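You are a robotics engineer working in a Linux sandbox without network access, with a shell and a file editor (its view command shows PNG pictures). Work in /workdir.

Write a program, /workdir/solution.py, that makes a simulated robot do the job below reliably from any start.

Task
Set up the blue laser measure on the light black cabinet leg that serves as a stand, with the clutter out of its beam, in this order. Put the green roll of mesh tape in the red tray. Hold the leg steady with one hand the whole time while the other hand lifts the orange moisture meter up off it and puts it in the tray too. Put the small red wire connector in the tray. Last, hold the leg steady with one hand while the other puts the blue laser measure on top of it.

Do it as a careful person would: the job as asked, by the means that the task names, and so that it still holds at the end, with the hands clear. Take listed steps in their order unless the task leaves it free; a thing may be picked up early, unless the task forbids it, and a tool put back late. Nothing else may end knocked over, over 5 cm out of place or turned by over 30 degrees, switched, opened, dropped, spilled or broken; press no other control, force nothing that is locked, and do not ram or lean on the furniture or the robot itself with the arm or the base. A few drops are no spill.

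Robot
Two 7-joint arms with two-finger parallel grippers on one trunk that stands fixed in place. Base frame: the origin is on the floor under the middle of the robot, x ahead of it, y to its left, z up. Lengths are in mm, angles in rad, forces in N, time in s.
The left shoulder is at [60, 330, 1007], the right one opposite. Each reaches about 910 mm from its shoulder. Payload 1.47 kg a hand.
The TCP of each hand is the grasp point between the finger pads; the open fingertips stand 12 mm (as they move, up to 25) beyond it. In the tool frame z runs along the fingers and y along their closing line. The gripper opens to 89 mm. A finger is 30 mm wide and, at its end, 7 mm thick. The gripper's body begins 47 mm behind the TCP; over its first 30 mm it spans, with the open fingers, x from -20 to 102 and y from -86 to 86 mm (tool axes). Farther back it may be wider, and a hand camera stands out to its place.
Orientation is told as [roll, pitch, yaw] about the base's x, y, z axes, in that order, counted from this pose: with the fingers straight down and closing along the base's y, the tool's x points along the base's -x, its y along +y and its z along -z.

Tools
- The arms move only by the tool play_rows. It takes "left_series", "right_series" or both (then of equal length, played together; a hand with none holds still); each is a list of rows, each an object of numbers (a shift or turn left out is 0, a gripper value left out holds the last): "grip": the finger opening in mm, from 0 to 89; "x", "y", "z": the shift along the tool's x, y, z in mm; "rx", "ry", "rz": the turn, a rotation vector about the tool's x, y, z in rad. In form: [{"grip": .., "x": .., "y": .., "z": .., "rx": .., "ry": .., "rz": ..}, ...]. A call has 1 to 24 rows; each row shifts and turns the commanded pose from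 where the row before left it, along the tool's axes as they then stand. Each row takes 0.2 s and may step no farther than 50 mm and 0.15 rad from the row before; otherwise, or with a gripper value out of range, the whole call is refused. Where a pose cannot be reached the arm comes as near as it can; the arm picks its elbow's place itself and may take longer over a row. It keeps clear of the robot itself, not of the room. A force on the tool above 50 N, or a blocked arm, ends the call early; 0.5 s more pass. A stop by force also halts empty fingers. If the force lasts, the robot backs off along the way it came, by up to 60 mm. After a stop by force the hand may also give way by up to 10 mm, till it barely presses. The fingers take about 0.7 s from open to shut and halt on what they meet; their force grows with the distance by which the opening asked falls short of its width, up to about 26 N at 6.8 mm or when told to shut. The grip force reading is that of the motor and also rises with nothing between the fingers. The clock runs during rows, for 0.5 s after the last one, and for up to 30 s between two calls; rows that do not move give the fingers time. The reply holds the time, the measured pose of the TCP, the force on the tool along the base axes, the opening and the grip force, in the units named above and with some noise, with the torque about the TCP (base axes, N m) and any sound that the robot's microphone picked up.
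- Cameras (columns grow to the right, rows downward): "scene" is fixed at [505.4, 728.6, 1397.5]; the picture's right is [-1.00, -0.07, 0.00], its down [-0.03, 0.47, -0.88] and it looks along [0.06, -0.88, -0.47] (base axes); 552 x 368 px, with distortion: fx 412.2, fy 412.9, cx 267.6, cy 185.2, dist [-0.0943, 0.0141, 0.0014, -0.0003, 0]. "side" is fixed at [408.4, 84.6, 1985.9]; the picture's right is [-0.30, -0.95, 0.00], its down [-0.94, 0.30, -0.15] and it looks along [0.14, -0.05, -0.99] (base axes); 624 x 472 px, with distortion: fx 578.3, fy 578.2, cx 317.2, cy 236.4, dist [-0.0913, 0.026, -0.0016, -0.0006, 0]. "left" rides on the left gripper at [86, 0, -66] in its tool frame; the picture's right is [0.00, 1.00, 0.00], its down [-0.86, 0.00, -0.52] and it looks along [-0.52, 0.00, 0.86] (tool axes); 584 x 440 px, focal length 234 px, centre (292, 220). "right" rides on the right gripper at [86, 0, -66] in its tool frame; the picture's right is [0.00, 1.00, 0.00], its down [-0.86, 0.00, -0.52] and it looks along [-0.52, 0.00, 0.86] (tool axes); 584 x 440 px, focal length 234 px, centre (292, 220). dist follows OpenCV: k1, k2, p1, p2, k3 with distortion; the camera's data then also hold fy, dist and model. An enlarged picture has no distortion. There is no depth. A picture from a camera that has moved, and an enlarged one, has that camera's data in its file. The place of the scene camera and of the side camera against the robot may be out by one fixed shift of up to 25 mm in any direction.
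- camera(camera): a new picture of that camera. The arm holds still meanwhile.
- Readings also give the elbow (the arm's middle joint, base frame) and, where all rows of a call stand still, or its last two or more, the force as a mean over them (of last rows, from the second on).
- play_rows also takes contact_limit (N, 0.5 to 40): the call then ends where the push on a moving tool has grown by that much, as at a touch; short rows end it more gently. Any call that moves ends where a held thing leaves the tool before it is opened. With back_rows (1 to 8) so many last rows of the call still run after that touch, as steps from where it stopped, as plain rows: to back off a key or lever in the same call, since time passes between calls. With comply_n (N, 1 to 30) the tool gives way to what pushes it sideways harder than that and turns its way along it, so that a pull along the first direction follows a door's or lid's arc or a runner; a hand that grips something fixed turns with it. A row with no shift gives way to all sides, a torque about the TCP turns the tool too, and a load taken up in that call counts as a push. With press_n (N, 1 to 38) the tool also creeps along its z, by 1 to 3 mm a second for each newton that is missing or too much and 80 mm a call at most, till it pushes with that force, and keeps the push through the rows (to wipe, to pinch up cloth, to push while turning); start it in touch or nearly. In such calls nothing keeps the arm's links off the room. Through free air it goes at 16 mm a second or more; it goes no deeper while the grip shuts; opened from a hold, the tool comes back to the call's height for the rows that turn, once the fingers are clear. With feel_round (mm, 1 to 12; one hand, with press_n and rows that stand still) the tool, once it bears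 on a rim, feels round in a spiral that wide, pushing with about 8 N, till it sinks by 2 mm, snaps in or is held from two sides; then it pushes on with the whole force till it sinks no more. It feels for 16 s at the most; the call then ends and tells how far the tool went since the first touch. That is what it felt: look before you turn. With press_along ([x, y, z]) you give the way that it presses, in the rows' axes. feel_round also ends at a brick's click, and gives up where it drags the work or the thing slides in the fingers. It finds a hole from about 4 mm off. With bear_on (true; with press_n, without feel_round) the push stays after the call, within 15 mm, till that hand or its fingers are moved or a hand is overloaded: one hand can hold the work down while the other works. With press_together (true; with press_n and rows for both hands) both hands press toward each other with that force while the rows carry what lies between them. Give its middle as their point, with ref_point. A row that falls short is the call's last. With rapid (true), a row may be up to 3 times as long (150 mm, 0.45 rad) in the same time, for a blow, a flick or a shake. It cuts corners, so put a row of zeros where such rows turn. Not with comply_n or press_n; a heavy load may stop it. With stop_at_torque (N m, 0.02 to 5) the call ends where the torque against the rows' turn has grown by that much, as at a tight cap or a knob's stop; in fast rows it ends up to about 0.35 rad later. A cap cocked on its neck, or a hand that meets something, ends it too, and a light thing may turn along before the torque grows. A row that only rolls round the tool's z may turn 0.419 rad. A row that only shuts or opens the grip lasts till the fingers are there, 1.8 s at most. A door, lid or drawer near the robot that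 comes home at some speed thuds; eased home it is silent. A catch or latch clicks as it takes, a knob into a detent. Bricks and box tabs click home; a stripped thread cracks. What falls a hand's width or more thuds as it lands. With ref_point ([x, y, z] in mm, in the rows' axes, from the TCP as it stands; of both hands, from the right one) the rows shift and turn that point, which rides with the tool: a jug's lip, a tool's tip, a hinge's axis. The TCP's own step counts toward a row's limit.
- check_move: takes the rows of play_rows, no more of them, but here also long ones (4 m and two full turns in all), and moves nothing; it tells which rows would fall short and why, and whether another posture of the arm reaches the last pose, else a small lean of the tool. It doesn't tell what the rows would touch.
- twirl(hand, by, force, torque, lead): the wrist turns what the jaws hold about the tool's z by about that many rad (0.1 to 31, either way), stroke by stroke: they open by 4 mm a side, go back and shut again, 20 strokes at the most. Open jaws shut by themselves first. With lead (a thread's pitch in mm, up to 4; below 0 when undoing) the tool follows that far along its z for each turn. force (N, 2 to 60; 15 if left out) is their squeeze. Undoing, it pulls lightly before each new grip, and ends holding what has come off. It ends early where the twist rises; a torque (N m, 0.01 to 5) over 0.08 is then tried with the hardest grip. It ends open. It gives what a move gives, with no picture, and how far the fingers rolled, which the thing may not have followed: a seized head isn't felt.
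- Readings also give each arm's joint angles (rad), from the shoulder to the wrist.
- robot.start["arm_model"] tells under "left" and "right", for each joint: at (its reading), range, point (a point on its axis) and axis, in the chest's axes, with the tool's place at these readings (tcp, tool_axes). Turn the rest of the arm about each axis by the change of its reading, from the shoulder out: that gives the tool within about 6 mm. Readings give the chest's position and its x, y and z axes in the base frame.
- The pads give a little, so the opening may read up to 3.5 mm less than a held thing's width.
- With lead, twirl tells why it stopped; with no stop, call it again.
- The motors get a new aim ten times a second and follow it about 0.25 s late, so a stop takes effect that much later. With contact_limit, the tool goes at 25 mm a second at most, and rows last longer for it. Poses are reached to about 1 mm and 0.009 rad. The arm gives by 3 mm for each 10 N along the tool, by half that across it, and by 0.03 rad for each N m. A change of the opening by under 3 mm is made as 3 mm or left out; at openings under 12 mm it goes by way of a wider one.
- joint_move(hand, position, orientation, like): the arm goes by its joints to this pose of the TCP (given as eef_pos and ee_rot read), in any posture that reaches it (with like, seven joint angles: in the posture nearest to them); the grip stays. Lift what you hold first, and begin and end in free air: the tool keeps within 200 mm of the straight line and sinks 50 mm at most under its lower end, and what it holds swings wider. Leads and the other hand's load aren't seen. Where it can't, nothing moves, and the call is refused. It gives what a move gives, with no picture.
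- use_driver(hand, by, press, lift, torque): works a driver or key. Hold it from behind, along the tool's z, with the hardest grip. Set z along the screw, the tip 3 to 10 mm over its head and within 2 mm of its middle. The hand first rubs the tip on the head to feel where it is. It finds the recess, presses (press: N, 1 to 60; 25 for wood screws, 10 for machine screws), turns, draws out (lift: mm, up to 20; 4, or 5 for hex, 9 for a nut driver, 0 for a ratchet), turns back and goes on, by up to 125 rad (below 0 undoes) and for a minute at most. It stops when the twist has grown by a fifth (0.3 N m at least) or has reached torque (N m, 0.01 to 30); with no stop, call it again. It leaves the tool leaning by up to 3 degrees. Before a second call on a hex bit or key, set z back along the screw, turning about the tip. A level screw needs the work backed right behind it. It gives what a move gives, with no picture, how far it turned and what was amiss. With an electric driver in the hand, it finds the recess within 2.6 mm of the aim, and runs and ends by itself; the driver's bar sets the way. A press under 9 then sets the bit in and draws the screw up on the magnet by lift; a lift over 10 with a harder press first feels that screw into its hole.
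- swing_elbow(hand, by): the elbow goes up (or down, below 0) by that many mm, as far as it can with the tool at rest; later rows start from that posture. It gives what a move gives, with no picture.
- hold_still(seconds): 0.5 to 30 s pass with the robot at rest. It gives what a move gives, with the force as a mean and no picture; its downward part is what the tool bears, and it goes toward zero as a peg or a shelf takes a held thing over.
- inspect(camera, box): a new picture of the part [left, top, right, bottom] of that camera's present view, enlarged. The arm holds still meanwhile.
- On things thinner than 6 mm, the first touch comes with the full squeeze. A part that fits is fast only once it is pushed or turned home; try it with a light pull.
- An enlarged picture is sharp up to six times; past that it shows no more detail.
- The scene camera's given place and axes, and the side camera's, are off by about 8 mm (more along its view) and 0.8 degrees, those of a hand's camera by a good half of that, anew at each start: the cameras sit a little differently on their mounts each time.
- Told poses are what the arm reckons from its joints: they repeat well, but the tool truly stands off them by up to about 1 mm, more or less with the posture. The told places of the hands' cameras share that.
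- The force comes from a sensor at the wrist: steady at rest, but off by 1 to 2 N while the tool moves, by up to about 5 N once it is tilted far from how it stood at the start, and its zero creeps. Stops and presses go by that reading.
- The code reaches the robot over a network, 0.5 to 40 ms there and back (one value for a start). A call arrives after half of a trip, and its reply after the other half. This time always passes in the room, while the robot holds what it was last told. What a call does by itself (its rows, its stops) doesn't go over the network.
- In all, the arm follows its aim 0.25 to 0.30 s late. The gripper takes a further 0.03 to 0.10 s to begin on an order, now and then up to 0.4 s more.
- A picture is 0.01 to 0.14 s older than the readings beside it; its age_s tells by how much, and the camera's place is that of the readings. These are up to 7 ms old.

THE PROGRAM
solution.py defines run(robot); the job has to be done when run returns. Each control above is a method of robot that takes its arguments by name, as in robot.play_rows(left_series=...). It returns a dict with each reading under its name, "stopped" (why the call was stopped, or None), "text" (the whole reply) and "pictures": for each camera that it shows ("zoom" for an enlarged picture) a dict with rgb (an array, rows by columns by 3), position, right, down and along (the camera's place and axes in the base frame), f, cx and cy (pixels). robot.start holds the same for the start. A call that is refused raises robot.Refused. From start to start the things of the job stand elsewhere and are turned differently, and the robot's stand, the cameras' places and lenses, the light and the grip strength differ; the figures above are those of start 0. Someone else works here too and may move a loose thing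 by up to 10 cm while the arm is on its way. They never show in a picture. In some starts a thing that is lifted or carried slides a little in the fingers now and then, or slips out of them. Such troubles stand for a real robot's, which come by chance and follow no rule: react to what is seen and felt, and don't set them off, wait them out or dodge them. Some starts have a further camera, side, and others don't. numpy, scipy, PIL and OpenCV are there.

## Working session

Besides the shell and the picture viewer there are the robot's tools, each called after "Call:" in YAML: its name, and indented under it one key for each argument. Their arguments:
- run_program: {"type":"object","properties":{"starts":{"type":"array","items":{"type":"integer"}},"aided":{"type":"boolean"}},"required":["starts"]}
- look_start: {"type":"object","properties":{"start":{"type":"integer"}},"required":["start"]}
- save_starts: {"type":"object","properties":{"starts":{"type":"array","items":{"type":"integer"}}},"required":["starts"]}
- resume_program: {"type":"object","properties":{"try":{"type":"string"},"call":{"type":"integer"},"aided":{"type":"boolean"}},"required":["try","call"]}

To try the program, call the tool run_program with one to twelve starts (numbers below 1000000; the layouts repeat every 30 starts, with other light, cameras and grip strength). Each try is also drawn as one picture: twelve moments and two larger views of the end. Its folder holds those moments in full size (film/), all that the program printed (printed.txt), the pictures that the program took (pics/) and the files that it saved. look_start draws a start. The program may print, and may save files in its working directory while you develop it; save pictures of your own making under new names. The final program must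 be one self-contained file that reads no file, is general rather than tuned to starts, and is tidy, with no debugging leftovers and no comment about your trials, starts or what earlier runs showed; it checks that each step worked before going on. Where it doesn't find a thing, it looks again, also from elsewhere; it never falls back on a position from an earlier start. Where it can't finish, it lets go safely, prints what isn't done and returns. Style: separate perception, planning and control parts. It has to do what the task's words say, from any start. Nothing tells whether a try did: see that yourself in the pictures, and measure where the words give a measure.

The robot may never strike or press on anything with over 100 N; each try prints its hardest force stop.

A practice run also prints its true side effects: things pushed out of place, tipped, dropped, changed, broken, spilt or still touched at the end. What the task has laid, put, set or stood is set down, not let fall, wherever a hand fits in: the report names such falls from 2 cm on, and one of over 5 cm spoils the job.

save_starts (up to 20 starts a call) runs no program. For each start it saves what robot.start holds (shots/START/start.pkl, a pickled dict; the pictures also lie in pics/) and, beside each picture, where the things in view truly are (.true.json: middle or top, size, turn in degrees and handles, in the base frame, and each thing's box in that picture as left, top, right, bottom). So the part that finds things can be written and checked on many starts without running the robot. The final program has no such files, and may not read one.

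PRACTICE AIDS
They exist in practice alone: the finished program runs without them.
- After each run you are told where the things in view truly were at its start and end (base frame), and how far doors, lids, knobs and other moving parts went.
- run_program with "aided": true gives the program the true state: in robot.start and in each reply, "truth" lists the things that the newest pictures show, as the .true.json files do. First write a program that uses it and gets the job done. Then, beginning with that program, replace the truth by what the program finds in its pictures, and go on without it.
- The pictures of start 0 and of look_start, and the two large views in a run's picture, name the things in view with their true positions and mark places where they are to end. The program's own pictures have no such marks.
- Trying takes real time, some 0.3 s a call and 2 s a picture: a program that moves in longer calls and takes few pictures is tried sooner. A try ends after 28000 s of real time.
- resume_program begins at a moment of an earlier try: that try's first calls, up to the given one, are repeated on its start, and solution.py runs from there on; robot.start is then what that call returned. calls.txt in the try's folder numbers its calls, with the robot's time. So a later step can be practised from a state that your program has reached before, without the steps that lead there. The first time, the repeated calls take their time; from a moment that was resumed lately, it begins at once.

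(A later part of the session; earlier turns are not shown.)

```bash
cd /workdir && sed -n 380,740p src/d_plan.py
```

```text
def plan_holds(space):
    """Grasps of the leg's column from the side, near the fingertips; a few for each azimuth."""
    x, y, _ = space.room.poses[LEG][:3, 3]
    azimuths, slopes, heights = corners(np.radians(np.arange(0, 360, 8)),
                                        np.radians([11, 15, 19, 22, 25, 28, 32]), (30, 36, 42, 48)).T
    tools = np.array([aimed((x, y, BENCH_TOP + height), azimuth, np.pi / 2 - slope) @ shift(z=-13)
                      for azimuth, slope, height in zip(azimuths, slopes, heights)])
    index = np.flatnonzero(space.arm.in_range(tools))
    if not len(index):
        return []
    clearance = np.minimum(space.hand_clearance(tools[index], LEG_OPENING),
                           space.hand_clearance(tools[index], LEG_WIDTH + 16))
    index, clearance = index[clearance > 3], clearance[clearance > 3]
    joints, strain = space.postures(tools[index], LEG_WIDTH, leans=(0.0, -0.6, 0.6, -1.2, 1.2))
    costs = strain + tight(clearance, 8) + 4 * slopes[index] ** 2 + (heights[index] - 30) / 80
    holds = by_cost(SimpleNamespace(hand=space.hand, tool=tools[k], joints=joints[n], cost=costs[n],
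                                    width=LEG_WIDTH, opening=LEG_OPENING, azimuth=azimuths[k])
                    for n, k in enumerate(index) if np.isfinite(costs[n]))
    return thinned(holds, lambda hold: hold.azimuth, 3)


def thinned(options, key, count):
    """The first few options for each value of a key."""
    seen = Counter()
    return [option for option in options
            if seen.update([key(option)]) or seen[key(option)] <= count]


# ---- Places to set things down: stacks of poses, and their costs ---------------------

def spun(poses, costs, degrees):
    """Each pose turned all round about its own upright."""
    turned = [pose_of(pose[:3, 3], (turn(z=yaw) @ pose)[:3, :3])
              for pose in poses for yaw in np.radians(np.arange(0, 360, degrees))]
    return np.array(turned).reshape(-1, 4, 4), np.repeat(costs, 360 // degrees)


def tray_targets(room, thing, attitude, ends=(-1, 1)):
    """Poses on the tray's free floor; the tape goes to an end, to leave room for the rest."""
    tray = room.poses[TRAY]
    yaws = (0,) if thing.round else np.radians([0, 82, 90, 98, 180, 262, 270, 278, 45, 135, 225, 315])
    if thing is TAPE:
        places = corners(np.outer(ends, (41, 45)).ravel(), (0, -5, 5), (0,))
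    else:
        places = corners(np.arange(-108, 109, 3 if thing is METER else 6), np.arange(-66, 67, 6), (0,))
    poses = np.array([tray @ turn(z=yaw) @ attitude for yaw in yaws] * len(places))
    poses[:, :3, 3] = np.repeat(carry(tray, places), len(yaws), axis=0)
    poses[:, 2, 3] = thing.standing(0, 0, TRAY_FLOOR, 0, attitude)[2, 3]
    skins = placed(shift(z=12) @ poses, balls(thing.skin))
    inside = from_box(carry(invert(tray), skins[..., :3]), *TRAY_INSIDE).max(axis=1) < -2.5
    poses, skins = poses[inside], skins[inside]
    clearance = room.imagined({thing: None}).from_things(skins)
    costs = tight(clearance, 10 if thing is not CONNECTOR else AMPLE)
    if thing is TAPE:
        costs += (45 - np.abs(carry(invert(tray), poses[:, :3, 3])[:, 0])) / 8
    index = np.flatnonzero(clearance > 2.5)
    index = index[np.argsort(costs[index], kind="stable")]
    if thing is CONNECTOR:
        index = thinned(index, lambda k: tuple(np.round(poses[k, :2, 3] / 25)), 1)[:24]
    poses, costs = poses[index[:160]], costs[index[:160]]
    return spun(poses, costs, 20) if thing.round else (poses, costs)


def leg_targets(room, thing, attitude):
    """Poses on top of the leg, which suit an upright thing only."""
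    x, y, _ = room.poses[LEG][:3, 3]
    return spun([thing.standing(x, y, LEG_TOP)] * int(attitude[2, 2] > 0.9), [0.0], 10)


def bench_targets(space, thing):
    """Poses on the free bench; the more easy grasps the hand has there, the cheaper."""
    room = space.room
    pose = room.poses[thing]
    level = thing.standing(0, 0, BENCH_TOP, 0, resting_attitude(thing, pose))[2, 3]
    offsets = corners(*[np.arange(-420, 421, 15 if thing is TAPE else 30)] * 2, (0,))
    places = (pose[:3, 3] + offsets @ room.bench[:3, :3].T) * [1, 1, 0] + level * UP
    places = places[room.over_bench(places, 0.8 * thing.radius)
                    & (length(places - space.arm.shoulder) < 920)]
    if not len(places):
        return np.zeros((0, 4, 4)), np.zeros(0)
    poses = np.array([pose_of(place, pose[:3, :3]) for place in places])
    poses, _ = spun(poses, places[:, 0], 360 if thing.round else 20)
    grasps = [g for g in GRASPS[thing](thing, pose) if g.cost < 3.5]
    grasps = grasps[::len(grasps) // 150 + 1]
    stretch = space.arm.stretch(poses[:, None] @ invert(pose) @ np.array([g.tool for g in grasps]))
    ease = np.exp(-np.array([g.cost for g in grasps]) - np.maximum(abs(stretch - 500) / 45 - 2, 0))
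    ease = np.mean(ease * (stretch < Arm.LONGEST_STRETCH - 8), axis=1)
    clearance = room.imagined({thing: None}).from_things(placed(poses, balls(thing.skin[::2], 35)))
    costs = (-np.log(ease + 1e-9) + 1.5 * tight(clearance + 35, 60)
             + length((poses - pose)[:, :3, 3]) / 170)
    index = np.flatnonzero((ease > 0) & (clearance + 35 > 6))
    return poses[index], costs[index] - costs[index].min(initial=10)


def pitched(poses, tools, angle):
    """Poses turned about the tools' closing lines, by an angle that makes the tools steeper."""
    spins = Rotation.from_rotvec(tools[:, :3, 1] * -angle).as_matrix()
    result = poses.copy()
    result[:, :3, :3] = spins @ poses[:, :3, :3]
    return result


def plan_releases(space, thing, held, width, targets, now):
    """Tool poses that put a held thing on one of the targets, cheapest first.

    Where the hand doesn't fit in all the way, it lets go a few mm short, or with one end of
    the thing down first.
    """
    poses, costs = targets
    index = np.argsort(costs, kind="stable")
    releases = []
    for short, pitch in ((0, 0), (5, 0), (0, 0.1), (10, 0), (0, 0.18), (15, 0), (0, 0.25)):
        if not len(index) or len(releases) > 8:
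            break
        if pitch and (thing is TAPE or poses[0, 2, 3] > LEG_TOP):
            continue
        ends = pitched(poses[index], poses[index] @ invert(held), pitch)
        feet = [carry(stack, thing.skin)[..., 2].min(axis=1) for stack in (poses[index], ends)]
        falls = feet[0] - feet[1] + short
        ends[:, 2, 3] += falls
        tools = ends @ invert(held)
        kept = np.flatnonzero(space.arm.in_range(tools))[:450]
        clearance = space.hand_clearance(tools[kept], width + 8)
        kept, clearance = kept[clearance > 1.5], clearance[clearance > 1.5]
        cost = (costs[index[kept]] + falls[kept] / 6 + 1.5 * tight(clearance, 8)
                + 0.1 * apart(tools[kept], now)[1])
        order = np.argsort(cost)[:100]
        _, strain = space.postures(tools[kept[order]], width)
        releases += [SimpleNamespace(tool=tools[kept[k]], target=poses[index[kept[k]]],
                                     short=short, cost=cost[k] + strain[n])
                     for n, k in enumerate(order) if np.isfinite(strain[n])]
        index = np.delete(index, kept)
    return by_cost(releases)


# ---- Moving a thing ------------------------------------------------------------------

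def plan_lift(space, joints, thing, held, width):
    """The way of a grasped thing up off its place.

    It goes inward too where the arm is stretched, it tips up where the arm has no room
    above, and it first slides out where something hangs over the thing.
    """
    tool = space.arm.tool(joints)
    inward, front = space.inward(tool[:3, 3]), -space.room.bench[:3, 1]
    ways = [[12 * UP], [12 * UP + 12 * inward], [2 * UP + 2 * inward, 10 * UP + 30 * inward]]
    ways += [[1.5 * UP, 1.5 * UP + way * front, 12 * UP + (way + 4) * front] for way in (14, 28, 42)]
    for way, pitch in [(way, 0) for way in ways] + [(way, -0.07) for way in ways[:2]]:
        start = pitched((tool @ held)[None], tool[None], pitch)[0] @ invert(held)
        result = space.sweep(joints, [shift(*step) @ start for step in way], width)
        if result is not None and result.clearance > 0:
            load = space.load_clearance(thing, result.tools @ held)
            above = placed(shift(z=25) @ result.tools[-1:] @ held, balls(thing.skin))
            if (load.min() > min(load[0], 0) - 2 and load[-1] > min(load[0] + 2, 5)
                    and space.room.from_fixtures(above)[0] > 8):
                return result
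    return None


def plan_carry(space, joints, thing, held, width, release):
    """A low way of a held thing to a point over its target, and from there down."""
    tool = space.arm.tool(joints)
    foot = carry(tool @ held, thing.skin)[:, 2].min()
    goal_foot = carry(release.tool @ held, thing.skin)[:, 2].min()
    drops = np.arange(14, 110, 4.0)
    clear = space.load_clearance(thing, np.array([shift(z=z) for z in drops]) @ release.tool @ held)
    needed = np.clip(clear[:12].max() - 1.5, 2, 8)
    lowest = goal_foot + drops[np.argmax(clear > 1.3 * needed)]
    levels = np.unique(np.maximum(BENCH_TOP + np.array([22, 74, 86, 114, 145]) + 8 * (thing is TAPE), lowest))
    inward = space.inward((tool[:3, 3] + release.tool[:3, 3]) / 2)
    first = space.load_clearance(thing, (tool @ held)[None])[0]
    found = []
    for level, drawn, aside, late in itertools.product(levels, (0, 40), (0, 90, -90), (0, 1)):
        start = shift(*(max(level - foot, 0) * UP + drawn * inward)) @ tool
        over = shift(z=level - goal_foot) @ release.tool
        halfway = shift(*(aside * inward)) @ blend(start, over, 0.5)
        halfway[2, 3] = max(start[2, 3], over[2, 3]) if late else halfway[2, 3]
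        waypoints = [start, halfway, over]
        load = space.load_clearance(thing, subdivided([tool] + waypoints, 15, 0.15) @ held)
        if (load.min() < min(needed, first - 1.5)
                or not space.room.over_bench((halfway @ held)[None, :3, 3], 20)[0]):
            continue
        result = space.sweep(joints, waypoints + [release.tool], width)
        if result is None or result.clearance < 0.5:
            continue
        over_steps = len(subdivided([tool] + waypoints, 8, 0.06))
        passing = space.hand_clearance(result.tools[3:over_steps], width).min()
        result.cost = (tight(passing, 12) + 0.5 * tight(result.clearance, 6)
                       + 0.3 * tight(load.min(), 12) + (abs(aside) + drawn + level - BENCH_TOP) / 400
                       + 0.3 * space.arm.strain(result.path).max())
        found.append(result)
        if passing > 8 or len(found) == 4:
            break
    return cheapest(found)


def plan_delivery(space, joints, thing, held, width, targets, tries=6):
    """How to bring a held thing onto a target and get the hand out again; None if there's no way."""
    tried = []
    for release in plan_releases(space, thing, held, width, targets, space.arm.tool(joints)):
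        if any(np.all(np.less(apart(release.tool, tool), (25, 0.3))) for tool in tried):
            continue
        if len(tried) == tries:
            break
        tried.append(release.tool)
        release.carry = plan_carry(space, joints, thing, held, width, release)
        if release.carry is None:
            continue
        after = space.imagined({thing: release.target})
        for spare in (22, 14, 8):
            release.opening = width + spare
            release.way_out = plan_way_out(after, release.carry.path[-1], release.opening, 70)
            if release.way_out is not None and (spare == 8 or release.way_out.clearance > 2.5):
                release.cost += release.carry.cost + release.way_out.cost
                return release
    return None


def plan_options(space, thing, targets):
    """Grasps from which a target can be reached, each with its releases, cheapest first."""
    bare = space.imagined({thing: None})
    options, known = [], {}
    for grasp in thinned(plan_grasps(space, thing), lambda grasp: grasp.kind, 3)[:110]:
        if grasp.kind not in known:
            known[grasp.kind] = plan_releases(bare, thing, grasp.held, grasp.width, targets,
                                              grasp.tool)
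        releases = known[grasp.kind]
        if releases:
            options.append(SimpleNamespace(grasp=grasp, releases=releases,
                                           cost=grasp.cost + releases[0].cost))
    return by_cost(options)


def plan_move(space, thing, grasp, targets):
    """The whole way of a thing in this grasp: in, up, over, down and out; None if there's none."""
    bare = space.imagined({thing: None})
    way_in = plan_way_out(space, grasp.joints, grasp.opening, 90)
    lift = way_in and plan_lift(bare, grasp.joints, thing, grasp.held, grasp.width)
    delivery = lift and plan_delivery(bare, lift.path[-1], thing, grasp.held, grasp.width,
                                      targets, tries=3)
    return delivery and SimpleNamespace(grasp=grasp, way_in=way_in, lift=lift, delivery=delivery,
                                        hold=None, target=delivery.target,
                                        cost=grasp.cost + way_in.cost + delivery.cost)


def first_few(plans, count, tries):
    """The cheapest of the first plans that work out."""
    return cheapest(itertools.islice(filter(None, itertools.islice(plans, tries)), count))


def plan_alone(space, thing, targets):
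    """A move of a thing to a target by one hand, the other arm staying as it is."""
    return first_few((plan_move(space, thing, option.grasp, targets)
                      for option in plan_options(space, thing, targets)), 2, 14)


def pair_up(space, thing, options, holds):
    """Pairs of a grasp and a hold of the leg that leave each other room, cheapest first."""
    cases = [(option.grasp, release) for option in options for release in option.releases[:30]]
    costs = np.array([grasp.cost + release.cost for grasp, release in cases])

    def taken_up(grasp, release, model):
        return np.vstack([placed(grasp.tool, model(round(grasp.opening))),
                          placed(release.tool, model(round(grasp.width + 14))),
                          placed(release.target, balls(thing.skin[::3]))])

    coarse = np.array([taken_up(grasp, release, hand_bulk) for grasp, release in cases])
    pairs = []
    for hold in holds:
        beside = Workspace(space.room.imagined(stances={hold.hand: (hold.joints, hold.width)}),
                           space.hand)
        hopes = from_balls(coarse, beside.coarse).min(axis=1) + 8 - BETWEEN_ARMS
        index = np.argsort(costs + 2.5 * tight(hopes, 30))[:40]
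        index = index[hopes[index] > -8]
        if len(index):
            spare = beside.from_other_arm(np.array([taken_up(*cases[k], hand_balls) for k in index]))
            pairs += [SimpleNamespace(grasp=cases[k][0], hold=hold, space=beside, spare=gap,
                                      cost=costs[k] + hold.cost + 2.5 * tight(gap, 30))
                      for k, gap in zip(index, spare) if gap > 3]
    pairs = thinned(by_cost(pairs), lambda pair: (pair.grasp.kind, pair.hold.azimuth), 1)
    return thinned(thinned(pairs, lambda pair: pair.grasp.kind, 2), lambda pair: pair.hold.azimuth, 5)


def plan_steadied(space, thing, targets):
    """A move of a thing by one hand, together with a hold of the leg by the other."""
    holder = Workspace(space.room, other(space.hand))

    def worked_out(pair):
        hold = pair.hold
        hold.way_in = plan_way_out(holder, hold.joints, hold.opening, 90)
        if hold.way_in is None or hold.way_in.clearance < 2:
            return None
        plan = plan_move(pair.space, thing, pair.grasp, targets)
        if plan:
            plan.hold = hold
            plan.spare = pair.spare  #DEV
            plan.cost += hold.cost + hold.way_in.cost + 2.5 * tight(pair.spare, 30)
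        return plan

    options = plan_options(space, thing, targets)
    holds = options and plan_holds(holder)
    return first_few(map(worked_out, pair_up(space, thing, options, holds)), 2, 16) if holds else None


def plan_drag(space, thing, targets):
    """A slide of a thing over the bench, under the shut fingertips; None if there's none."""
    pose = space.room.poses[thing]
    poses, costs = targets
    distances, angles = apart(poses, pose)
    index = np.flatnonzero((angles < 0.01) & (distances > 10) & (distances < 300))
    if thing.bare is None or pose[2, 2] < 0.98 or pose[2, 3] > LEG_TOP or not len(index):
        return None
    tools, effort = [], []
    for point, tilt, side in itertools.product(
            carry(pose, thing.bare), np.radians([25, 38, 48, 56, 62, 67]), np.radians([0, -15, 15])):
        tools.append(aimed(point, heading(point - space.arm.shoulder) + side, tilt)
                     @ shift(15, 0, 1 - fingertip(0)))
        effort.append(0.3 * tilt ** 2 + abs(side) + length((point - space.arm.shoulder)[:2]) / 300)
    tools = shift(z=8) @ np.array(tools)
    joints, strain = space.postures(tools, 0)
    effort = np.where(space.hand_clearance(tools, 0) > 6, effort + strain, np.inf)
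    bare = space.imagined({thing: None})
    for k in np.argsort(effort)[:6]:
        way_in = np.isfinite(effort[k]) and plan_way_out(space, joints[k], 0, 60)
        for n in index[np.argsort(costs[index])][:25] if way_in else ():
            slide = shift(*(poses[n] - pose)[:2, 3])
            passing = bare.room.from_things(
                placed(subdivided([pose, slide @ pose], 8, 1), balls(thing.skin)))
            if passing.min() < min(passing[0] - 1, 12 if thing is not TAPE else 6):
                continue
            way = bare.sweep(joints[k], [shift(z=-8) @ slide @ tools[k]], 0)
            way_out = way and way.clearance > 3 and plan_way_out(bare, way.path[-1], 0, 60)
            if way_out:
                touch = SimpleNamespace(hand=space.hand, tool=tools[k], opening=0)
                return SimpleNamespace(touch=touch, way_in=way_in, slide=slide, way_out=way_out,
                                       target=slide @ pose, cost=costs[n] + strain[k] + 1)
    return None


def plan_relocation(room, thing, hands, plan_step):
    """A drag or a move on the bench after which plan_step(room) succeeds best.

    If none does that, the one that leaves the thing handiest.
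    """
    plans = []
    for worker in HANDS:
        targets = bench_targets(Workspace(room, worker), thing)
        for hand, planner in itertools.product(hands, (plan_drag, plan_alone)):
            plan = planner(Workspace(room, hand), thing, targets) if len(targets[0]) else None
            if plan:
                then = plan_step(room.imagined({thing: plan.target}))
                plan.then = then  #DEV
                plan.cost += (then.cost if then else 20) + (planner is plan_alone)
                plan.targets = targets
                plans.append(plan)
    return cheapest(plans)
```

```bash
cd /workdir && cat src/e_control.py src/dev_hooks.py
```

```text
# ======================================================================================
# Control
# ======================================================================================

FINGERS_DOWN = np.diag([-1.0, 1.0, -1.0])


class Driver:
    """The robot's controls in terms of poses, and its latest readings.

    Each move gives the reason why it stopped early, or None.
    """

    def __init__(self, robot):
        self.robot = robot
        self.readings = dict(robot.start)

    def tool(self, hand):
        spin = Rotation.from_euler("xyz", self.readings[hand + "_ee_rot"]).as_matrix()
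        return pose_of(self.readings[hand + "_eef_pos"], spin @ FINGERS_DOWN)

    def joints(self, hand):
        return np.array(self.readings[hand + "_joint angles"], float)

    def gap(self, hand):
        return float(np.clip(self.readings[hand + "_finger_gap"], 0, OPEN))

    def picture(self, camera):
        return self.robot.camera(camera=camera)["pictures"][camera]

    def command(self, control, **arguments):
        reply = getattr(self.robot, control)(**arguments)
        self.readings.update(reply)
        trace_call(self, control, arguments, reply)  #DEV
        return reply["stopped"]

    def pass_through(self, hand, poses, **options):
        """Take the tool through these poses, one row each."""
        rows = []
        for start, end in zip([self.tool(hand)] + list(poses), poses):
            step = invert(start) @ end
            values = np.r_[step[:3, 3], Rotation.from_matrix(step[:3, :3]).as_rotvec()]
            rows.append(dict(zip(("x", "y", "z", "rx", "ry", "rz"), values.tolist())))
        for first in range(0, len(rows), 24):
            series = {hand + "_series": rows[first:first + 24]}
            stopped = self.command("play_rows", **series, **options)
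            if stopped:
                return stopped
        return None

    def glide(self, hand, goal, step=30.0, **options):
        """Move the tool straight to a pose; long steps start and end gently."""
        start = self.tool(hand)
        distance, angle = apart(start, goal)
        if distance < 0.7 and angle < 0.006:
            return None
        count = int(np.ceil(max(distance / step, angle / min(0.13, step / 200))))
        shares = np.r_[0.3, 0.7, np.ones(count - 1), 0.7, 0.3] if step > 8 else np.ones(count)
        poses = [blend(start, goal, share) for share in np.cumsum(shares) / shares.sum()]
        return self.pass_through(hand, poses, **options)

    def swing(self, hand, arm, joints):
        """Move an arm by its joints, or along the same way by rows where that is refused."""
        tool = arm.tool(joints)
        angles = Rotation.from_matrix(tool[:3, :3] @ FINGERS_DOWN).as_euler("xyz")
        try:
            return self.command("joint_move", hand=hand, position=tool[:3, 3].tolist(),
                                orientation=angles.tolist(), like=joints.tolist())
        except self.robot.Refused as refusal:  #DEV
            note('REFUSED', refusal)  #DEV
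            way = list(arm.tool(np.linspace(self.joints(hand), joints, 12)[1:]))  #DEV
            return self.pass_through(hand, subdivided([self.tool(hand)] + way, 35, 0.13)[1:])  #DEV
        except self.robot.Refused:
            way = list(arm.tool(np.linspace(self.joints(hand), joints, 12)[1:]))
            return self.pass_through(hand, subdivided([self.tool(hand)] + way, 35, 0.13)[1:])

    def grip(self, hand, *gaps):
        """Take the fingers through these openings."""
        rows = [{"grip": float(np.clip(gap, 0, OPEN))} for gap in gaps]
        return self.command("play_rows", **{hand + "_series": rows})

    def set_gap(self, hand, gap):
        if abs(self.gap(hand) - gap) > 2.5:
            self.grip(hand, gap)

    def squeeze(self, hand, width):
        """Close on something of about this width, slowly where the pads meet it."""
        self.grip(hand, *np.arange(min(self.gap(hand) - 3, width + 15), width - 7, -3), 0)
        return self.gap(hand)

    def let_go(self, hand, opening):
        """Open the fingers, slowly at first."""
        gap = self.gap(hand)
        self.grip(hand, *np.arange(gap + 1, min(opening - 3, gap + 14), 3), opening)

    def drag(self, hand, slide, force):
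        """Shift the tool over the bench while it presses down."""
        tool = self.tool(hand)
        poses = subdivided([tool, slide @ tool], 7, 1)[1:]
        return self.pass_through(hand, poses, press_n=force,
                                 press_along=(-UP @ tool[:3, :3]).tolist())


import pickle, time, re
np.set_printoptions(precision=1, suppress=True, linewidth=220)
DEV = SimpleNamespace(n=0, shots=0, file=None, truth={}, t0=time.time(), clock=0, robot=None)
TRUE = {TRAY: 'punch list tray', TAPE: 'mesh tape', METER: 'moisture meter', LASER: 'laser measure', CONNECTOR: 'wire connector', LEG: 'cabinet leg'}
def note(*a):
    if DEV.file:
        print('%5.1f|%4.0f' % (DEV.clock, time.process_time()), *[('%.2f' % x if isinstance(x, (float, np.floating)) else x) for x in a], file=DEV.file, flush=True)
def start_trace(robot):
    DEV.file = open('trace.txt', 'w')
    pickle.dump({k: robot.start[k] for k in ('arm_model', 'chest position', 'chest axes')}, open('robot.pkl', 'wb'))
    def picture(self, camera):
        reply = self.robot.camera(camera=camera); DEV.raw = reply.get('truth')
        return reply['pictures'][camera]
    Driver.picture = picture; DEV.raw = robot.start.get('truth')
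def true_pose(thing):
    raw = DEV.raw
    if isinstance(raw, dict): raw = raw.get('things')
    for t in raw or ():
        if t['name'] == TRUE[thing] and 'centre' in t:
            return shift(*t['centre']) @ turn(z=np.radians(t['yaw'])) @ shift(-7.5 if thing is METER else 0)
def trace_call(driver, control, arguments, reply):
    DEV.n += 1; DEV.clock = reply['clock']
    h = arguments.get('hand') or ('left' if 'left_series' in arguments else 'right')
    rows = arguments.get(h + '_series', [])
    extra = [l for l in reply['text'].split('\n') if l.strip() and not l.startswith(('left_', 'right_', 'chest', 'clock')) and 'joints allow a turn' not in l and not l.startswith('stopped')]
    dq = ' dq %.2f' % np.abs(driver.joints(h) - arguments['like']).max() if 'like' in arguments else ''
    note('  >', h[0], control[:5], len(rows), driver.tool(h)[:3, 3], 'F', np.array(reply[h + '_wrist_force']), 'g', driver.gap(h), dq, (reply['stopped'] or '')[:110], ' '.join(extra)[:260])
def dump_room(room):
    return dict(bench=room.bench, poses={k.name: v for k, v in room.poses.items()}, stances=dict(room.stances), clutter=None if room.clutter is None else room.clutter.data)
def keep_shot(job, shot, picture):
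    DEV.shots += 1; shot.number = DEV.shots; DEV.room = job.room
    shot.truth = {k: true_pose(k) for k in TRUE}
    pickle.dump(dict(camera=shot.camera, picture=picture, mounts=dict(job.mounts), gap=shot.gap, bodies=shot.bodies, things={k.name: v for k, v in shot.things.items()}, truth={k.name: v for k, v in shot.truth.items()}, load=job.load and job.load.thing.name, room=dump_room(job.room)), open('s%03d.pkl' % DEV.shots, 'wb'))
def off_truth(shot, thing, pose):
    t = shot.truth[thing]
    return '' if t is None else 'err %s' % (pose - t)[:3, 3]
def note_sight(job, what, thing, shots, found):
    old = job.room.poses.get(thing)
    note('     ', what, thing.name.split()[-1], ','.join(s.camera[0] + str(s.number) for s in shots), *(('none',) if found is None else (found.pose[:3, 3], '%.0f' % np.degrees(heading(found.pose[:, 0])), 'up %.0f' % found.pose[2, 2], 'sup', found.support, 'view', found.in_view, 'moved', '-' if old is None else apart(old, found.pose)[0], off_truth(shots[-1], thing, found.pose))))
def note_clutter(room):
    if room.clutter is not None:
        p = carry(invert(room.bench), np.c_[room.clutter.data, np.zeros(room.clutter.n)])
        note('clutter', len(p), p.min(0)[:2], p.max(0)[:2])
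def note_plan(p):
    DEV.plans = getattr(DEV, 'plans', 0) + 1
    pickle.dump(dump_room(DEV.room), open('p%02d.pkl' % DEV.plans, 'wb'))
    if not p: return note('PLAN', DEV.plans, 'none')
    if hasattr(p, 'touch'): return note('PLAN', DEV.plans, 'drag', p.touch.hand, p.slide[:2, 3], p.cost)
    g = p.grasp; d = p.delivery
    note('PLAN', DEV.plans, '%s %.1f(g%.1f t%.0f x%.0f o%d|d%.1f sh%d cl%.0f)' % (g.hand[0], p.cost, g.cost, np.degrees(np.arccos(-g.tool[2, 2])), length(g.held[:3, 3]), g.opening - g.width, d.cost, d.short, d.carry.clearance), p.hold and 'hold %.1f spare %.0f slope %.0f' % (p.hold.cost, p.spare, np.degrees(np.arcsin(-p.hold.tool[2, 2]))))
```

```bash
cd /workdir && cat src/f_task.py
```

```text
# ======================================================================================
# The task
# ======================================================================================

class Setback(Exception):
    """Things are not as planned; the step starts again from a fresh look."""


class Unfinished(Exception):
    """A step can't be done."""


class Lookout:
    """Keeps the model of the room in step with what the cameras show."""

    def __init__(self, driver):
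        start = driver.readings
        chest = pose_of(start["chest position"], np.array(start["chest axes"]).T)
        self.driver = driver
        self.room = Room({hand: Arm(start["arm_model"][hand], chest) for hand in HANDS})
        self.mounts = {camera: np.zeros(6) for camera in start["pictures"]}
        self.fixed_cameras = [camera for camera in start["pictures"] if camera not in HANDS]
        self.load = None

    def now(self):
        """The room with the arms where they stand."""
        for hand in HANDS:
            self.room.stances[hand] = self.driver.joints(hand), self.driver.gap(hand)
        return self.room

    def shoot(self, camera, picture=None):
        room, load = self.now(), self.load
        things = dict(room.poses)
        if load:
            things[load.thing] = self.driver.tool(load.hand) @ load.held
        bodies = np.vstack([room.body(hand) for hand in HANDS if hand != camera])
        gap = self.driver.gap(camera) if camera in HANDS else None
        picture = picture or self.driver.picture(camera)
        shot = Shot(camera, picture, self.mounts, gap, bodies, things)
        keep_shot(self, shot, picture)  #DEV
        return shot

    def shoot_fixed(self):
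        return [self.shoot(camera) for camera in self.fixed_cameras]

    def first_look(self, shots):
        """Place the large things roughly, each from the picture that shows it best."""
        for thing in (TRAY, METER, TAPE, LASER):
            rests = [(LEG_TOP if thing is METER else BENCH_TOP, UPRIGHT)]
            found = list(filter(None, (find(thing, [shot], rests) for shot in shots)))
            if found and thing not in self.room.poses:
                best = max(found, key=lambda one: merit(one) + 0.3 * (one.shots[0].camera != "scene"))
                self.room.poses[thing] = best.pose

    def align(self, shots):
        """Correct the cameras' mounts, and with them the places of the things and the bench."""
        room = self.room
        for sighting in align_cameras(shots, room.poses.items()):
            room.poses[sighting.shape] = sighting.pose
        bench = find_bench(shots, room.poses.items())
        room.bench = room.bench if bench is None else bench
        note('bench', room.bench[:2, 3], np.degrees(heading(room.bench[:, 0])), {c: m * [1, 1, 1, 57.3, 57.3, 57.3] for c, m in self.mounts.items()})  #DEV

    def over_tray(self, pose):
        tray = self.room.poses.get(TRAY)
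        return tray is not None and from_box((invert(tray) @ pose)[:3, 3], *TRAY_INSIDE) < 0

    def settled(self, sighting):
        """The sighting of a thing at the level of what bears it."""
        thing, pose = sighting.shape, sighting.pose
        if thing is not TRAY and self.over_tray(pose) and pose[2, 3] < LEG_TOP:
            lowest = carry(pose, np.vstack(thing.parts))[:, 2].min()
            sighting = resting(thing, shift(z=max(0, TRAY_FLOOR - lowest)) @ pose, sighting.shots)
            adjust([sighting], (5, 3, 3))
        return sighting

    def spot(self, thing, shots):
        """Look for a thing all over these pictures; tells whether it was found."""
        room = self.room
        rests = [(BENCH_TOP, attitude) for attitude in ATTITUDES.get(thing, [UPRIGHT])]
        rests += [(LEG_TOP, UPRIGHT)] * (thing in (METER, LASER))
        known = [pair for pair in room.poses.items()
                 if thing is CONNECTOR and pair[0] in (TRAY, LASER, METER)]

        def allowed(pose):
            off_leg = length((pose - room.poses.get(LEG, pose))[:2, 3]) > 60
            return room.over_bench(pose[None, :3, 3], -15)[0] and not (pose[2, 3] > LEG_TOP and off_leg)

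        found = find(thing, shots, rests, known, allowed)
        note_sight(self, 'spot', thing, shots, found)  #DEV
        if found is not None:
            room.poses[thing] = self.settled(found).pose
        return found is not None

    def observe(self, shots):
        """Check the things against these pictures; gives those that are seen, and those missed."""
        room = self.room
        seen, missed = set(), set()
        for thing, pose in list(room.poses.items()):
            if thing is CONNECTOR and self.over_tray(pose):
                continue
            sighting = refit(thing, pose, shots)
            if sighting.in_view < 0.15:
                continue
            note_sight(self, 'fit', thing, shots, sighting)  #DEV
            if sighting.support > 0.36:
                seen.add(thing)
                if shots[0].camera in HANDS and sighting.in_view > 0.3 and sighting.support > 0.5:
                    room.poses[thing] = sighting.pose
            elif sighting.in_view > 0.4:
                (seen if self.spot(thing, shots) else missed).add(thing)
        return seen, missed

    def weigh_up_load(self, shot):
        """Measure how the held thing lies in the hand."""
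        load = self.load
        held = None if load.thing is CONNECTOR else find_in_hand(load.thing, shot, load.held)
        if held is not None:
            load.held = held
            shot.things[load.thing] = shot.tool @ held


def displacement(thing, before, after):
    """How far the parts of a thing have moved, leaving out the turn of a round one."""
    distance, angle = apart(before, after)
    if thing.round:
        angle = length(after[:3, 2] - before[:3, 2])
    return distance + angle * thing.radius


class Hands:
    """The moves of the hands, each checked as it goes."""

    def __init__(self, driver, lookout):
        self.driver, self.lookout, self.room = driver, lookout, lookout.room
        self.hold = None
        self.trails = {hand: [] for hand in HANDS}

    def space(self, hand):
        return Workspace(self.lookout.now(), hand)

    def free(self):
        return [hand for hand in HANDS if not (self.hold and self.hold.hand == hand)]

    def travel(self, hand, joints):
        """Move an empty hand through free air; tells whether there was a way."""
        driver = self.driver
        if np.abs(driver.joints(hand) - joints).max() < 0.04:
            return True
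        stops = plan_travel(self.space(hand), driver.joints(hand), joints, driver.gap(hand))
        note('no way') if stops is None else None  #DEV
        for stop in stops or ():
            stopped = driver.swing(hand, self.room.arms[hand], stop)
            if stopped:
                raise Setback(f"the {hand} arm was stopped: {stopped}")
        return stops is not None

    def park(self, *hands):
        for hand in hands:
            if self.travel(hand, home_joints(self.room.arms[hand], hand)):
                self.driver.set_gap(hand, OPEN)

    def view(self, hand, point, unlike=()):
        """Bring a hand's camera to a view of a point; gives its azimuth, or None."""
        views = [view for view in plan_views(self.space(hand), point)
                 if all(abs(wrap(view.azimuth - azimuth)) > 0.9 for azimuth in unlike)]
        for view in views[:4]:
            if self.travel(hand, view.joints):
                self.driver.set_gap(hand, OPEN)
                return view.azimuth
        return None

    def follow(self, hand, waypoints, **options):
        for waypoint in waypoints:
            stopped = self.driver.glide(hand, waypoint, **options)
            distance, angle = apart(self.driver.tool(hand), waypoint)
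            if stopped or distance > 6 or angle > 0.06:
                raise Setback(f"the {hand} hand was stopped: {stopped or 'it fell short'}")

    def back_out(self, hand):
        """Take an empty hand out from among the things."""
        driver = self.driver
        way = plan_way_out(self.space(hand), driver.joints(hand), driver.gap(hand), 80)
        trail, self.trails[hand] = self.trails[hand], []
        for waypoint in way.waypoints if way else trail[::-1] or [shift(z=35) @ driver.tool(hand)]:
            driver.glide(hand, waypoint, step=12)

    def watch(self, hand, thing, planned):
        """Check by the hand's camera that all stands as planned; gives the thing's small shift."""
        seen, missed = self.lookout.observe([self.lookout.shoot(hand)])
        if thing in missed:
            del self.room.poses[thing]
            raise Setback(f"the {thing.name} is not where it was")
        for one, pose in planned.items():
            if displacement(one, pose, self.room.poses[one]) > (8 if one is thing else 14):
                raise Setback(f"the {one.name} has moved")
        now = self.room.poses[thing]
        return shift(*(now - planned[thing])[:3, 3]) if thing.round else now @ invert(planned[thing])

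    def approach(self, grasp, way_in, thing, planned):
        """Bring the fingers to a thing, following it with the camera on the way."""
        hand, driver = grasp.hand, self.driver
        driver.set_gap(hand, grasp.opening)
        if not self.travel(hand, way_in.path[-1]):
            raise Setback(f"there is no way to the {thing.name}")
        way = way_in.waypoints[-2::-1] or [blend(way_in.waypoints[0], grasp.tool, 0.5)]
        for waypoint in way + [grasp.tool]:
            moved = self.watch(hand, thing, planned)
            self.trails[hand].append(driver.tool(hand))
            self.follow(hand, [moved @ waypoint], step=8, contact_limit=5)
        moved = self.watch(hand, thing, planned)
        if apart(moved @ grasp.tool, driver.tool(hand))[0] > 2:
            self.follow(hand, [moved @ grasp.tool], step=3, contact_limit=5)
        return moved

    def take_hold(self, hold, planned):
        self.approach(hold, hold.way_in, LEG, planned)
        gap = self.driver.squeeze(hold.hand, hold.width)
        if abs(gap - hold.width) > 9:
            self.driver.let_go(hold.hand, hold.opening)
            raise Setback("the fingers missed the leg")
        self.hold, self.trails[hold.hand] = hold, self.trails[hold.hand][-2:]

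    def release_hold(self):
        hold, self.hold = self.hold, None
        if hold:
            self.driver.let_go(hold.hand, hold.opening)
            self.back_out(hold.hand)
            self.lookout.observe([self.lookout.shoot(hold.hand)])
            self.park(hold.hand)

    def pick(self, plan, thing, planned):
        grasp, hand = plan.grasp, plan.grasp.hand
        self.approach(grasp, plan.way_in, thing, planned)
        gap = self.driver.squeeze(hand, grasp.width)
        note('gripped', thing.name, gap, grasp.width)  #DEV
        if not -8 < gap - grasp.width < 7:
            self.driver.let_go(hand, grasp.opening)
            raise Setback(f"the fingers missed the {thing.name}")
        self.lookout.load = SimpleNamespace(hand=hand, thing=thing, held=grasp.held, width=gap,
                                            opening=grasp.opening, origin=self.room.poses.pop(thing))
        self.trails[hand] = []
        off = self.driver.tool(hand) @ invert(grasp.tool)
        self.convey([off @ waypoint for waypoint in plan.lift.waypoints], step=5)

    def convey(self, waypoints, **options):
        """Move the loaded hand, and check that the load is still in it."""
        try:
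            self.follow(self.lookout.load.hand, waypoints, **options)
        finally:
            self.check_grip()

    def check_grip(self):
        load = self.lookout.load
        if self.driver.gap(load.hand) < 0.6 * load.width:
            pose = self.driver.tool(load.hand) @ load.held
            pose[2, 3] = BENCH_TOP + load.thing.size[2] / 2
            self.lookout.load, self.room.poses[load.thing] = None, pose
            raise Setback(f"the {load.thing.name} slipped out of the fingers")

    def look_past_load(self):
        shot = self.lookout.shoot(self.lookout.load.hand)
        self.lookout.weigh_up_load(shot)
        self.lookout.observe([shot])

    def bring_over(self, targets):
        """Carry the load to just over a target, as often as it takes; gives the delivery."""
        load, driver = self.lookout.load, self.driver
        hand, thing = load.hand, load.thing
        self.look_past_load()
        for _ in range(4):
            held, planned = load.held, dict(self.room.poses)
            attitude = resting_attitude(thing, driver.tool(hand) @ held)
            delivery = plan_delivery(self.space(hand), driver.joints(hand), thing, held, load.width,
                                     targets(self.room, thing, attitude))
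            if delivery is None:
                break
            note('delivery', delivery.cost, 'short', delivery.short, 'cl', delivery.carry.clearance, delivery.target[:3, 3])  #DEV
            self.convey(delivery.carry.waypoints[:-1])
            self.look_past_load()
            if displacement(thing, held, load.held) < 7 and all(
                    displacement(one, pose, self.room.poses[one]) < 4 for one, pose in planned.items()):
                delivery.tool = delivery.tool @ held @ invert(load.held)
                return delivery
        raise Setback(f"there is no way to set the {thing.name} down")

    def deliver(self, targets):
        """Set the load down on a target by touch, let go and back out."""
        load, driver = self.lookout.load, self.driver
        hand, thing = load.hand, load.thing
        delivery = self.bring_over(targets)
        down = delivery.tool
        over = shift(z=driver.tool(hand)[2, 3] - down[2, 3]) @ down
        self.convey([over], step=8)
        touched = (driver.glide(hand, shift(z=6) @ down, step=5, contact_limit=3.5)
                   or driver.glide(hand, shift(z=0 if delivery.short else -5) @ down, step=1.5,
                                   contact_limit=2.5))
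        self.check_grip()
        note('set down', bool(touched), (driver.tool(hand) - down)[:3, 3])  #DEV
        if driver.tool(hand)[2, 3] - down[2, 3] > 12:
            self.convey([over], step=8)
            raise Setback(f"the {thing.name} met something on the way down")
        driver.let_go(hand, delivery.opening)
        self.lookout.load, self.room.poses[thing] = None, delivery.target
        off = shift(*(driver.tool(hand) - delivery.way_out.tools[0])[:3, 3])
        self.follow(hand, [off @ waypoint for waypoint in delivery.way_out.waypoints], step=12)

    def drag(self, plan, thing, planned):
        """Slide a thing over the bench with the fingertips on its top."""
        hand, driver = plan.touch.hand, self.driver
        moved = self.approach(plan.touch, plan.way_in, thing, planned)
        if not driver.glide(hand, shift(z=-14) @ moved @ plan.touch.tool, step=1.5, contact_limit=3):
            raise Setback(f"the fingertips missed the {thing.name}")
        start = driver.tool(hand)
        driver.drag(hand, plan.slide, force=4)
        self.trails[hand] = []
        self.room.poses[thing] = shift(*(driver.tool(hand) - start)[:2, 3]) @ self.room.poses[thing]
        driver.glide(hand, shift(z=9) @ driver.tool(hand), step=4)
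        self.back_out(hand)


STEPS = (SimpleNamespace(thing=TAPE, goal=TRAY, steadied=False),
         SimpleNamespace(thing=METER, goal=TRAY, steadied=True),
         SimpleNamespace(thing=CONNECTOR, goal=TRAY, steadied=False),
         SimpleNamespace(thing=LASER, goal=LEG, steadied=True))


def described(step):
    return f"put the {step.thing.name} {'in' if step.goal is TRAY else 'on'} the {step.goal.name}"


class Job:
    """The steps of the job, and what is done when one goes wrong."""

    ATTEMPTS = 9
    FAIR_COST = 6.5

    def __init__(self, robot):
        self.driver = Driver(robot)
        self.lookout = Lookout(self.driver)
        self.hands = Hands(self.driver, self.lookout)
        self.room = self.lookout.room
        self.done = []

    def survey(self):
        """Find the bench and the things, and correct the cameras' mounts."""
        room, lookout, hands = self.room, self.lookout, self.hands
        shots = [lookout.shoot(*pair) for pair in self.driver.readings["pictures"].items()]
        lookout.first_look(shots)
        lookout.align(shots)
        if METER in room.poses:
            room.poses[LEG] = LEG.standing(*room.poses[METER][:2, 3], BENCH_TOP)
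        middle = carry(room.bench, np.array([[-270.0, 190, 30]]))[0]
        hands.park(*HANDS)
        shots = lookout.shoot_fixed()
        for hand in HANDS:
            azimuths = []
            for _ in range(2):
                azimuth = hands.view(hand, middle, azimuths)
                if azimuth is not None:
                    azimuths.append(azimuth)
                    shots.append(lookout.shoot(hand))
            hands.park(hand)
        lookout.first_look(shots)
        lookout.align(shots)
        close = [shot for shot in shots if shot.camera in HANDS]
        lookout.observe(close)
        for thing in (LEG, CONNECTOR):
            if thing not in room.poses:
                lookout.spot(thing, close) or lookout.spot(thing, shots)
        room.clutter = find_clutter(shots, room.poses.items(), room.bench)
        note_clutter(room)  #DEV

    def search(self, thing):
        """Find a thing with a hand's camera, from one place after another."""
        room, lookout, hands = self.room, self.lookout, self.hands
        spots = [room.poses.pop(thing)[:3, 3]] * 2 if thing in room.poses else []
        if not spots and lookout.spot(thing, lookout.shoot_fixed()):
            spots = [room.poses[thing][:3, 3]] * 2
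        spots += list(carry(room.bench, corners((-380, -620, -150), (170, 400), (0,))))
        azimuths = []
        for spot in spots:
            for hand in sorted(hands.free(), key=lambda h: length(spot - room.arms[h].shoulder)):
                hands.park(*set(hands.free()) - {hand})
                azimuth = hands.view(hand, spot, azimuths[-1:])
                if azimuth is not None:
                    azimuths.append(azimuth)
                    shot = lookout.shoot(hand)
                    if lookout.spot(thing, [shot]):
                        lookout.observe([shot])
                        return
                    break
        room.poses.pop(thing, None)
        raise Unfinished(f"the {thing.name} can't be found")

    def is_in_place(self, step):
        pose, goal = self.room.poses.get(step.thing), self.room.poses[step.goal]
        if pose is None:
            return False
        if step.goal is LEG:
            return length((pose - goal)[:2, 3]) < 14 and pose[2, 3] > LEG_TOP and pose[2, 2] > 0.98
        local = carry(invert(goal) @ pose, step.thing.skin)
        return from_box(local, *TRAY_INSIDE).max() < 8 and local[:, 2].min() < -18

    def targets(self, step):
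        """The function that gives the places for the step's thing."""
        if step.goal is LEG:
            return leg_targets
        return functools.partial(tray_targets, ends=self.tape_ends)

    def plan_step(self, step, room):
        thing = step.thing
        targets = self.targets(step)(room, thing, resting_attitude(thing, room.poses[thing]))
        planner = plan_steadied if step.steadied and not self.hands.hold else plan_alone
        return cheapest(planner(Workspace(room, hand), thing, targets) for hand in self.hands.free())

    def choose_tape_end(self):
        """Give the tape the end of the tray that suits it and the meter best."""
        room, costs = self.lookout.now(), {}
        for end in (-1, 1):
            self.tape_ends = (end,)
            after = room.imagined({TAPE: room.poses[TRAY] @ shift(45 * end, 0, -1)})
            plans = self.plan_step(STEPS[0], room), self.plan_step(STEPS[1], after)
            costs[end] = sum(plan.cost if plan else 15 for plan in plans)
        self.tape_ends = (min(costs, key=costs.get),)
        note('tape end', costs)  #DEV

    def attempt(self, step):
        """Do a step, or bring its thing to a better place for it; tells whether it's done."""
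        lookout, hands, thing = self.lookout, self.hands, step.thing
        hands.park(*hands.free())
        room, planned = lookout.now(), dict(self.room.poses)
        plan = self.plan_step(step, room)
        note_plan(plan)  #DEV
        if plan is None and hands.hold:
            hands.release_hold()
            return False
        if (plan is None or plan.cost > self.FAIR_COST) and planned[thing][2, 3] < LEG_TOP:
            detour = plan_relocation(room, thing, hands.free(), functools.partial(self.plan_step, step))
            note_plan(detour)  #DEV
            if detour and (plan is None or detour.cost < plan.cost + 2):
                if hasattr(detour, "touch"):
                    hands.drag(detour, thing, planned)
                else:
                    hands.pick(detour, thing, planned)
                    hands.deliver(lambda *_: detour.targets)
                self.search(thing)
                return False
        if plan is None:
            raise Unfinished(f"the hands can't get at the {thing.name}")
        if plan.hold:
            hands.take_hold(plan.hold, planned)
        hands.pick(plan, thing, planned)
        hands.deliver(self.targets(step))
        if thing is not CONNECTOR and thing not in lookout.observe([lookout.shoot(plan.grasp.hand)])[0]:
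            self.search(thing)
        hands.park(plan.grasp.hand)
        if self.is_in_place(step):
            hands.release_hold()
        return self.is_in_place(step)

    def recover(self):
        """Set down what a hand holds, and take the working hands out from among the things."""
        hands, load = self.hands, self.lookout.load
        if load:
            hands.deliver(lambda room, thing, attitude: bench_targets(
                Workspace(room.imagined({thing: load.origin}), load.hand), thing))
        for hand in hands.free():
            if hands.space(hand).clearance(self.driver.joints(hand)[None], self.driver.gap(hand)) < 12:
                hands.back_out(hand)

    def accomplish(self, step):
        unsure = False
        for _ in range(self.ATTEMPTS):
            try:
                if unsure:
                    self.recover()
                    self.search(step.thing)
                unsure = False
                self.hands.park(*self.hands.free())
                _, missed = self.lookout.observe(self.lookout.shoot_fixed())
                for thing in (step.goal, step.thing) + (LEG,) * step.steadied:
                    if thing in missed or thing not in self.room.poses:
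                        self.search(thing)
                if self.attempt(step):
                    return
            except Setback as setback:
                print(f"Trying again to {described(step)}: {setback}")
                note('SETBACK', setback)  #DEV
                unsure = True
        raise Unfinished("it went wrong too often")

    def do(self):
        self.survey()
        self.choose_tape_end()
        for step in STEPS:
            note('=====', step.thing.name)  #DEV
            self.accomplish(step)
            self.done.append(step)


def run(robot):
    start_trace(robot)  #DEV
    job = Job(robot)
    try:
        job.do()
    except (Setback, Unfinished, robot.Refused) as reason:
        print("Stopping:", reason)
    for step in STEPS:
        if step not in job.done:
            print("Not done:", described(step))
```

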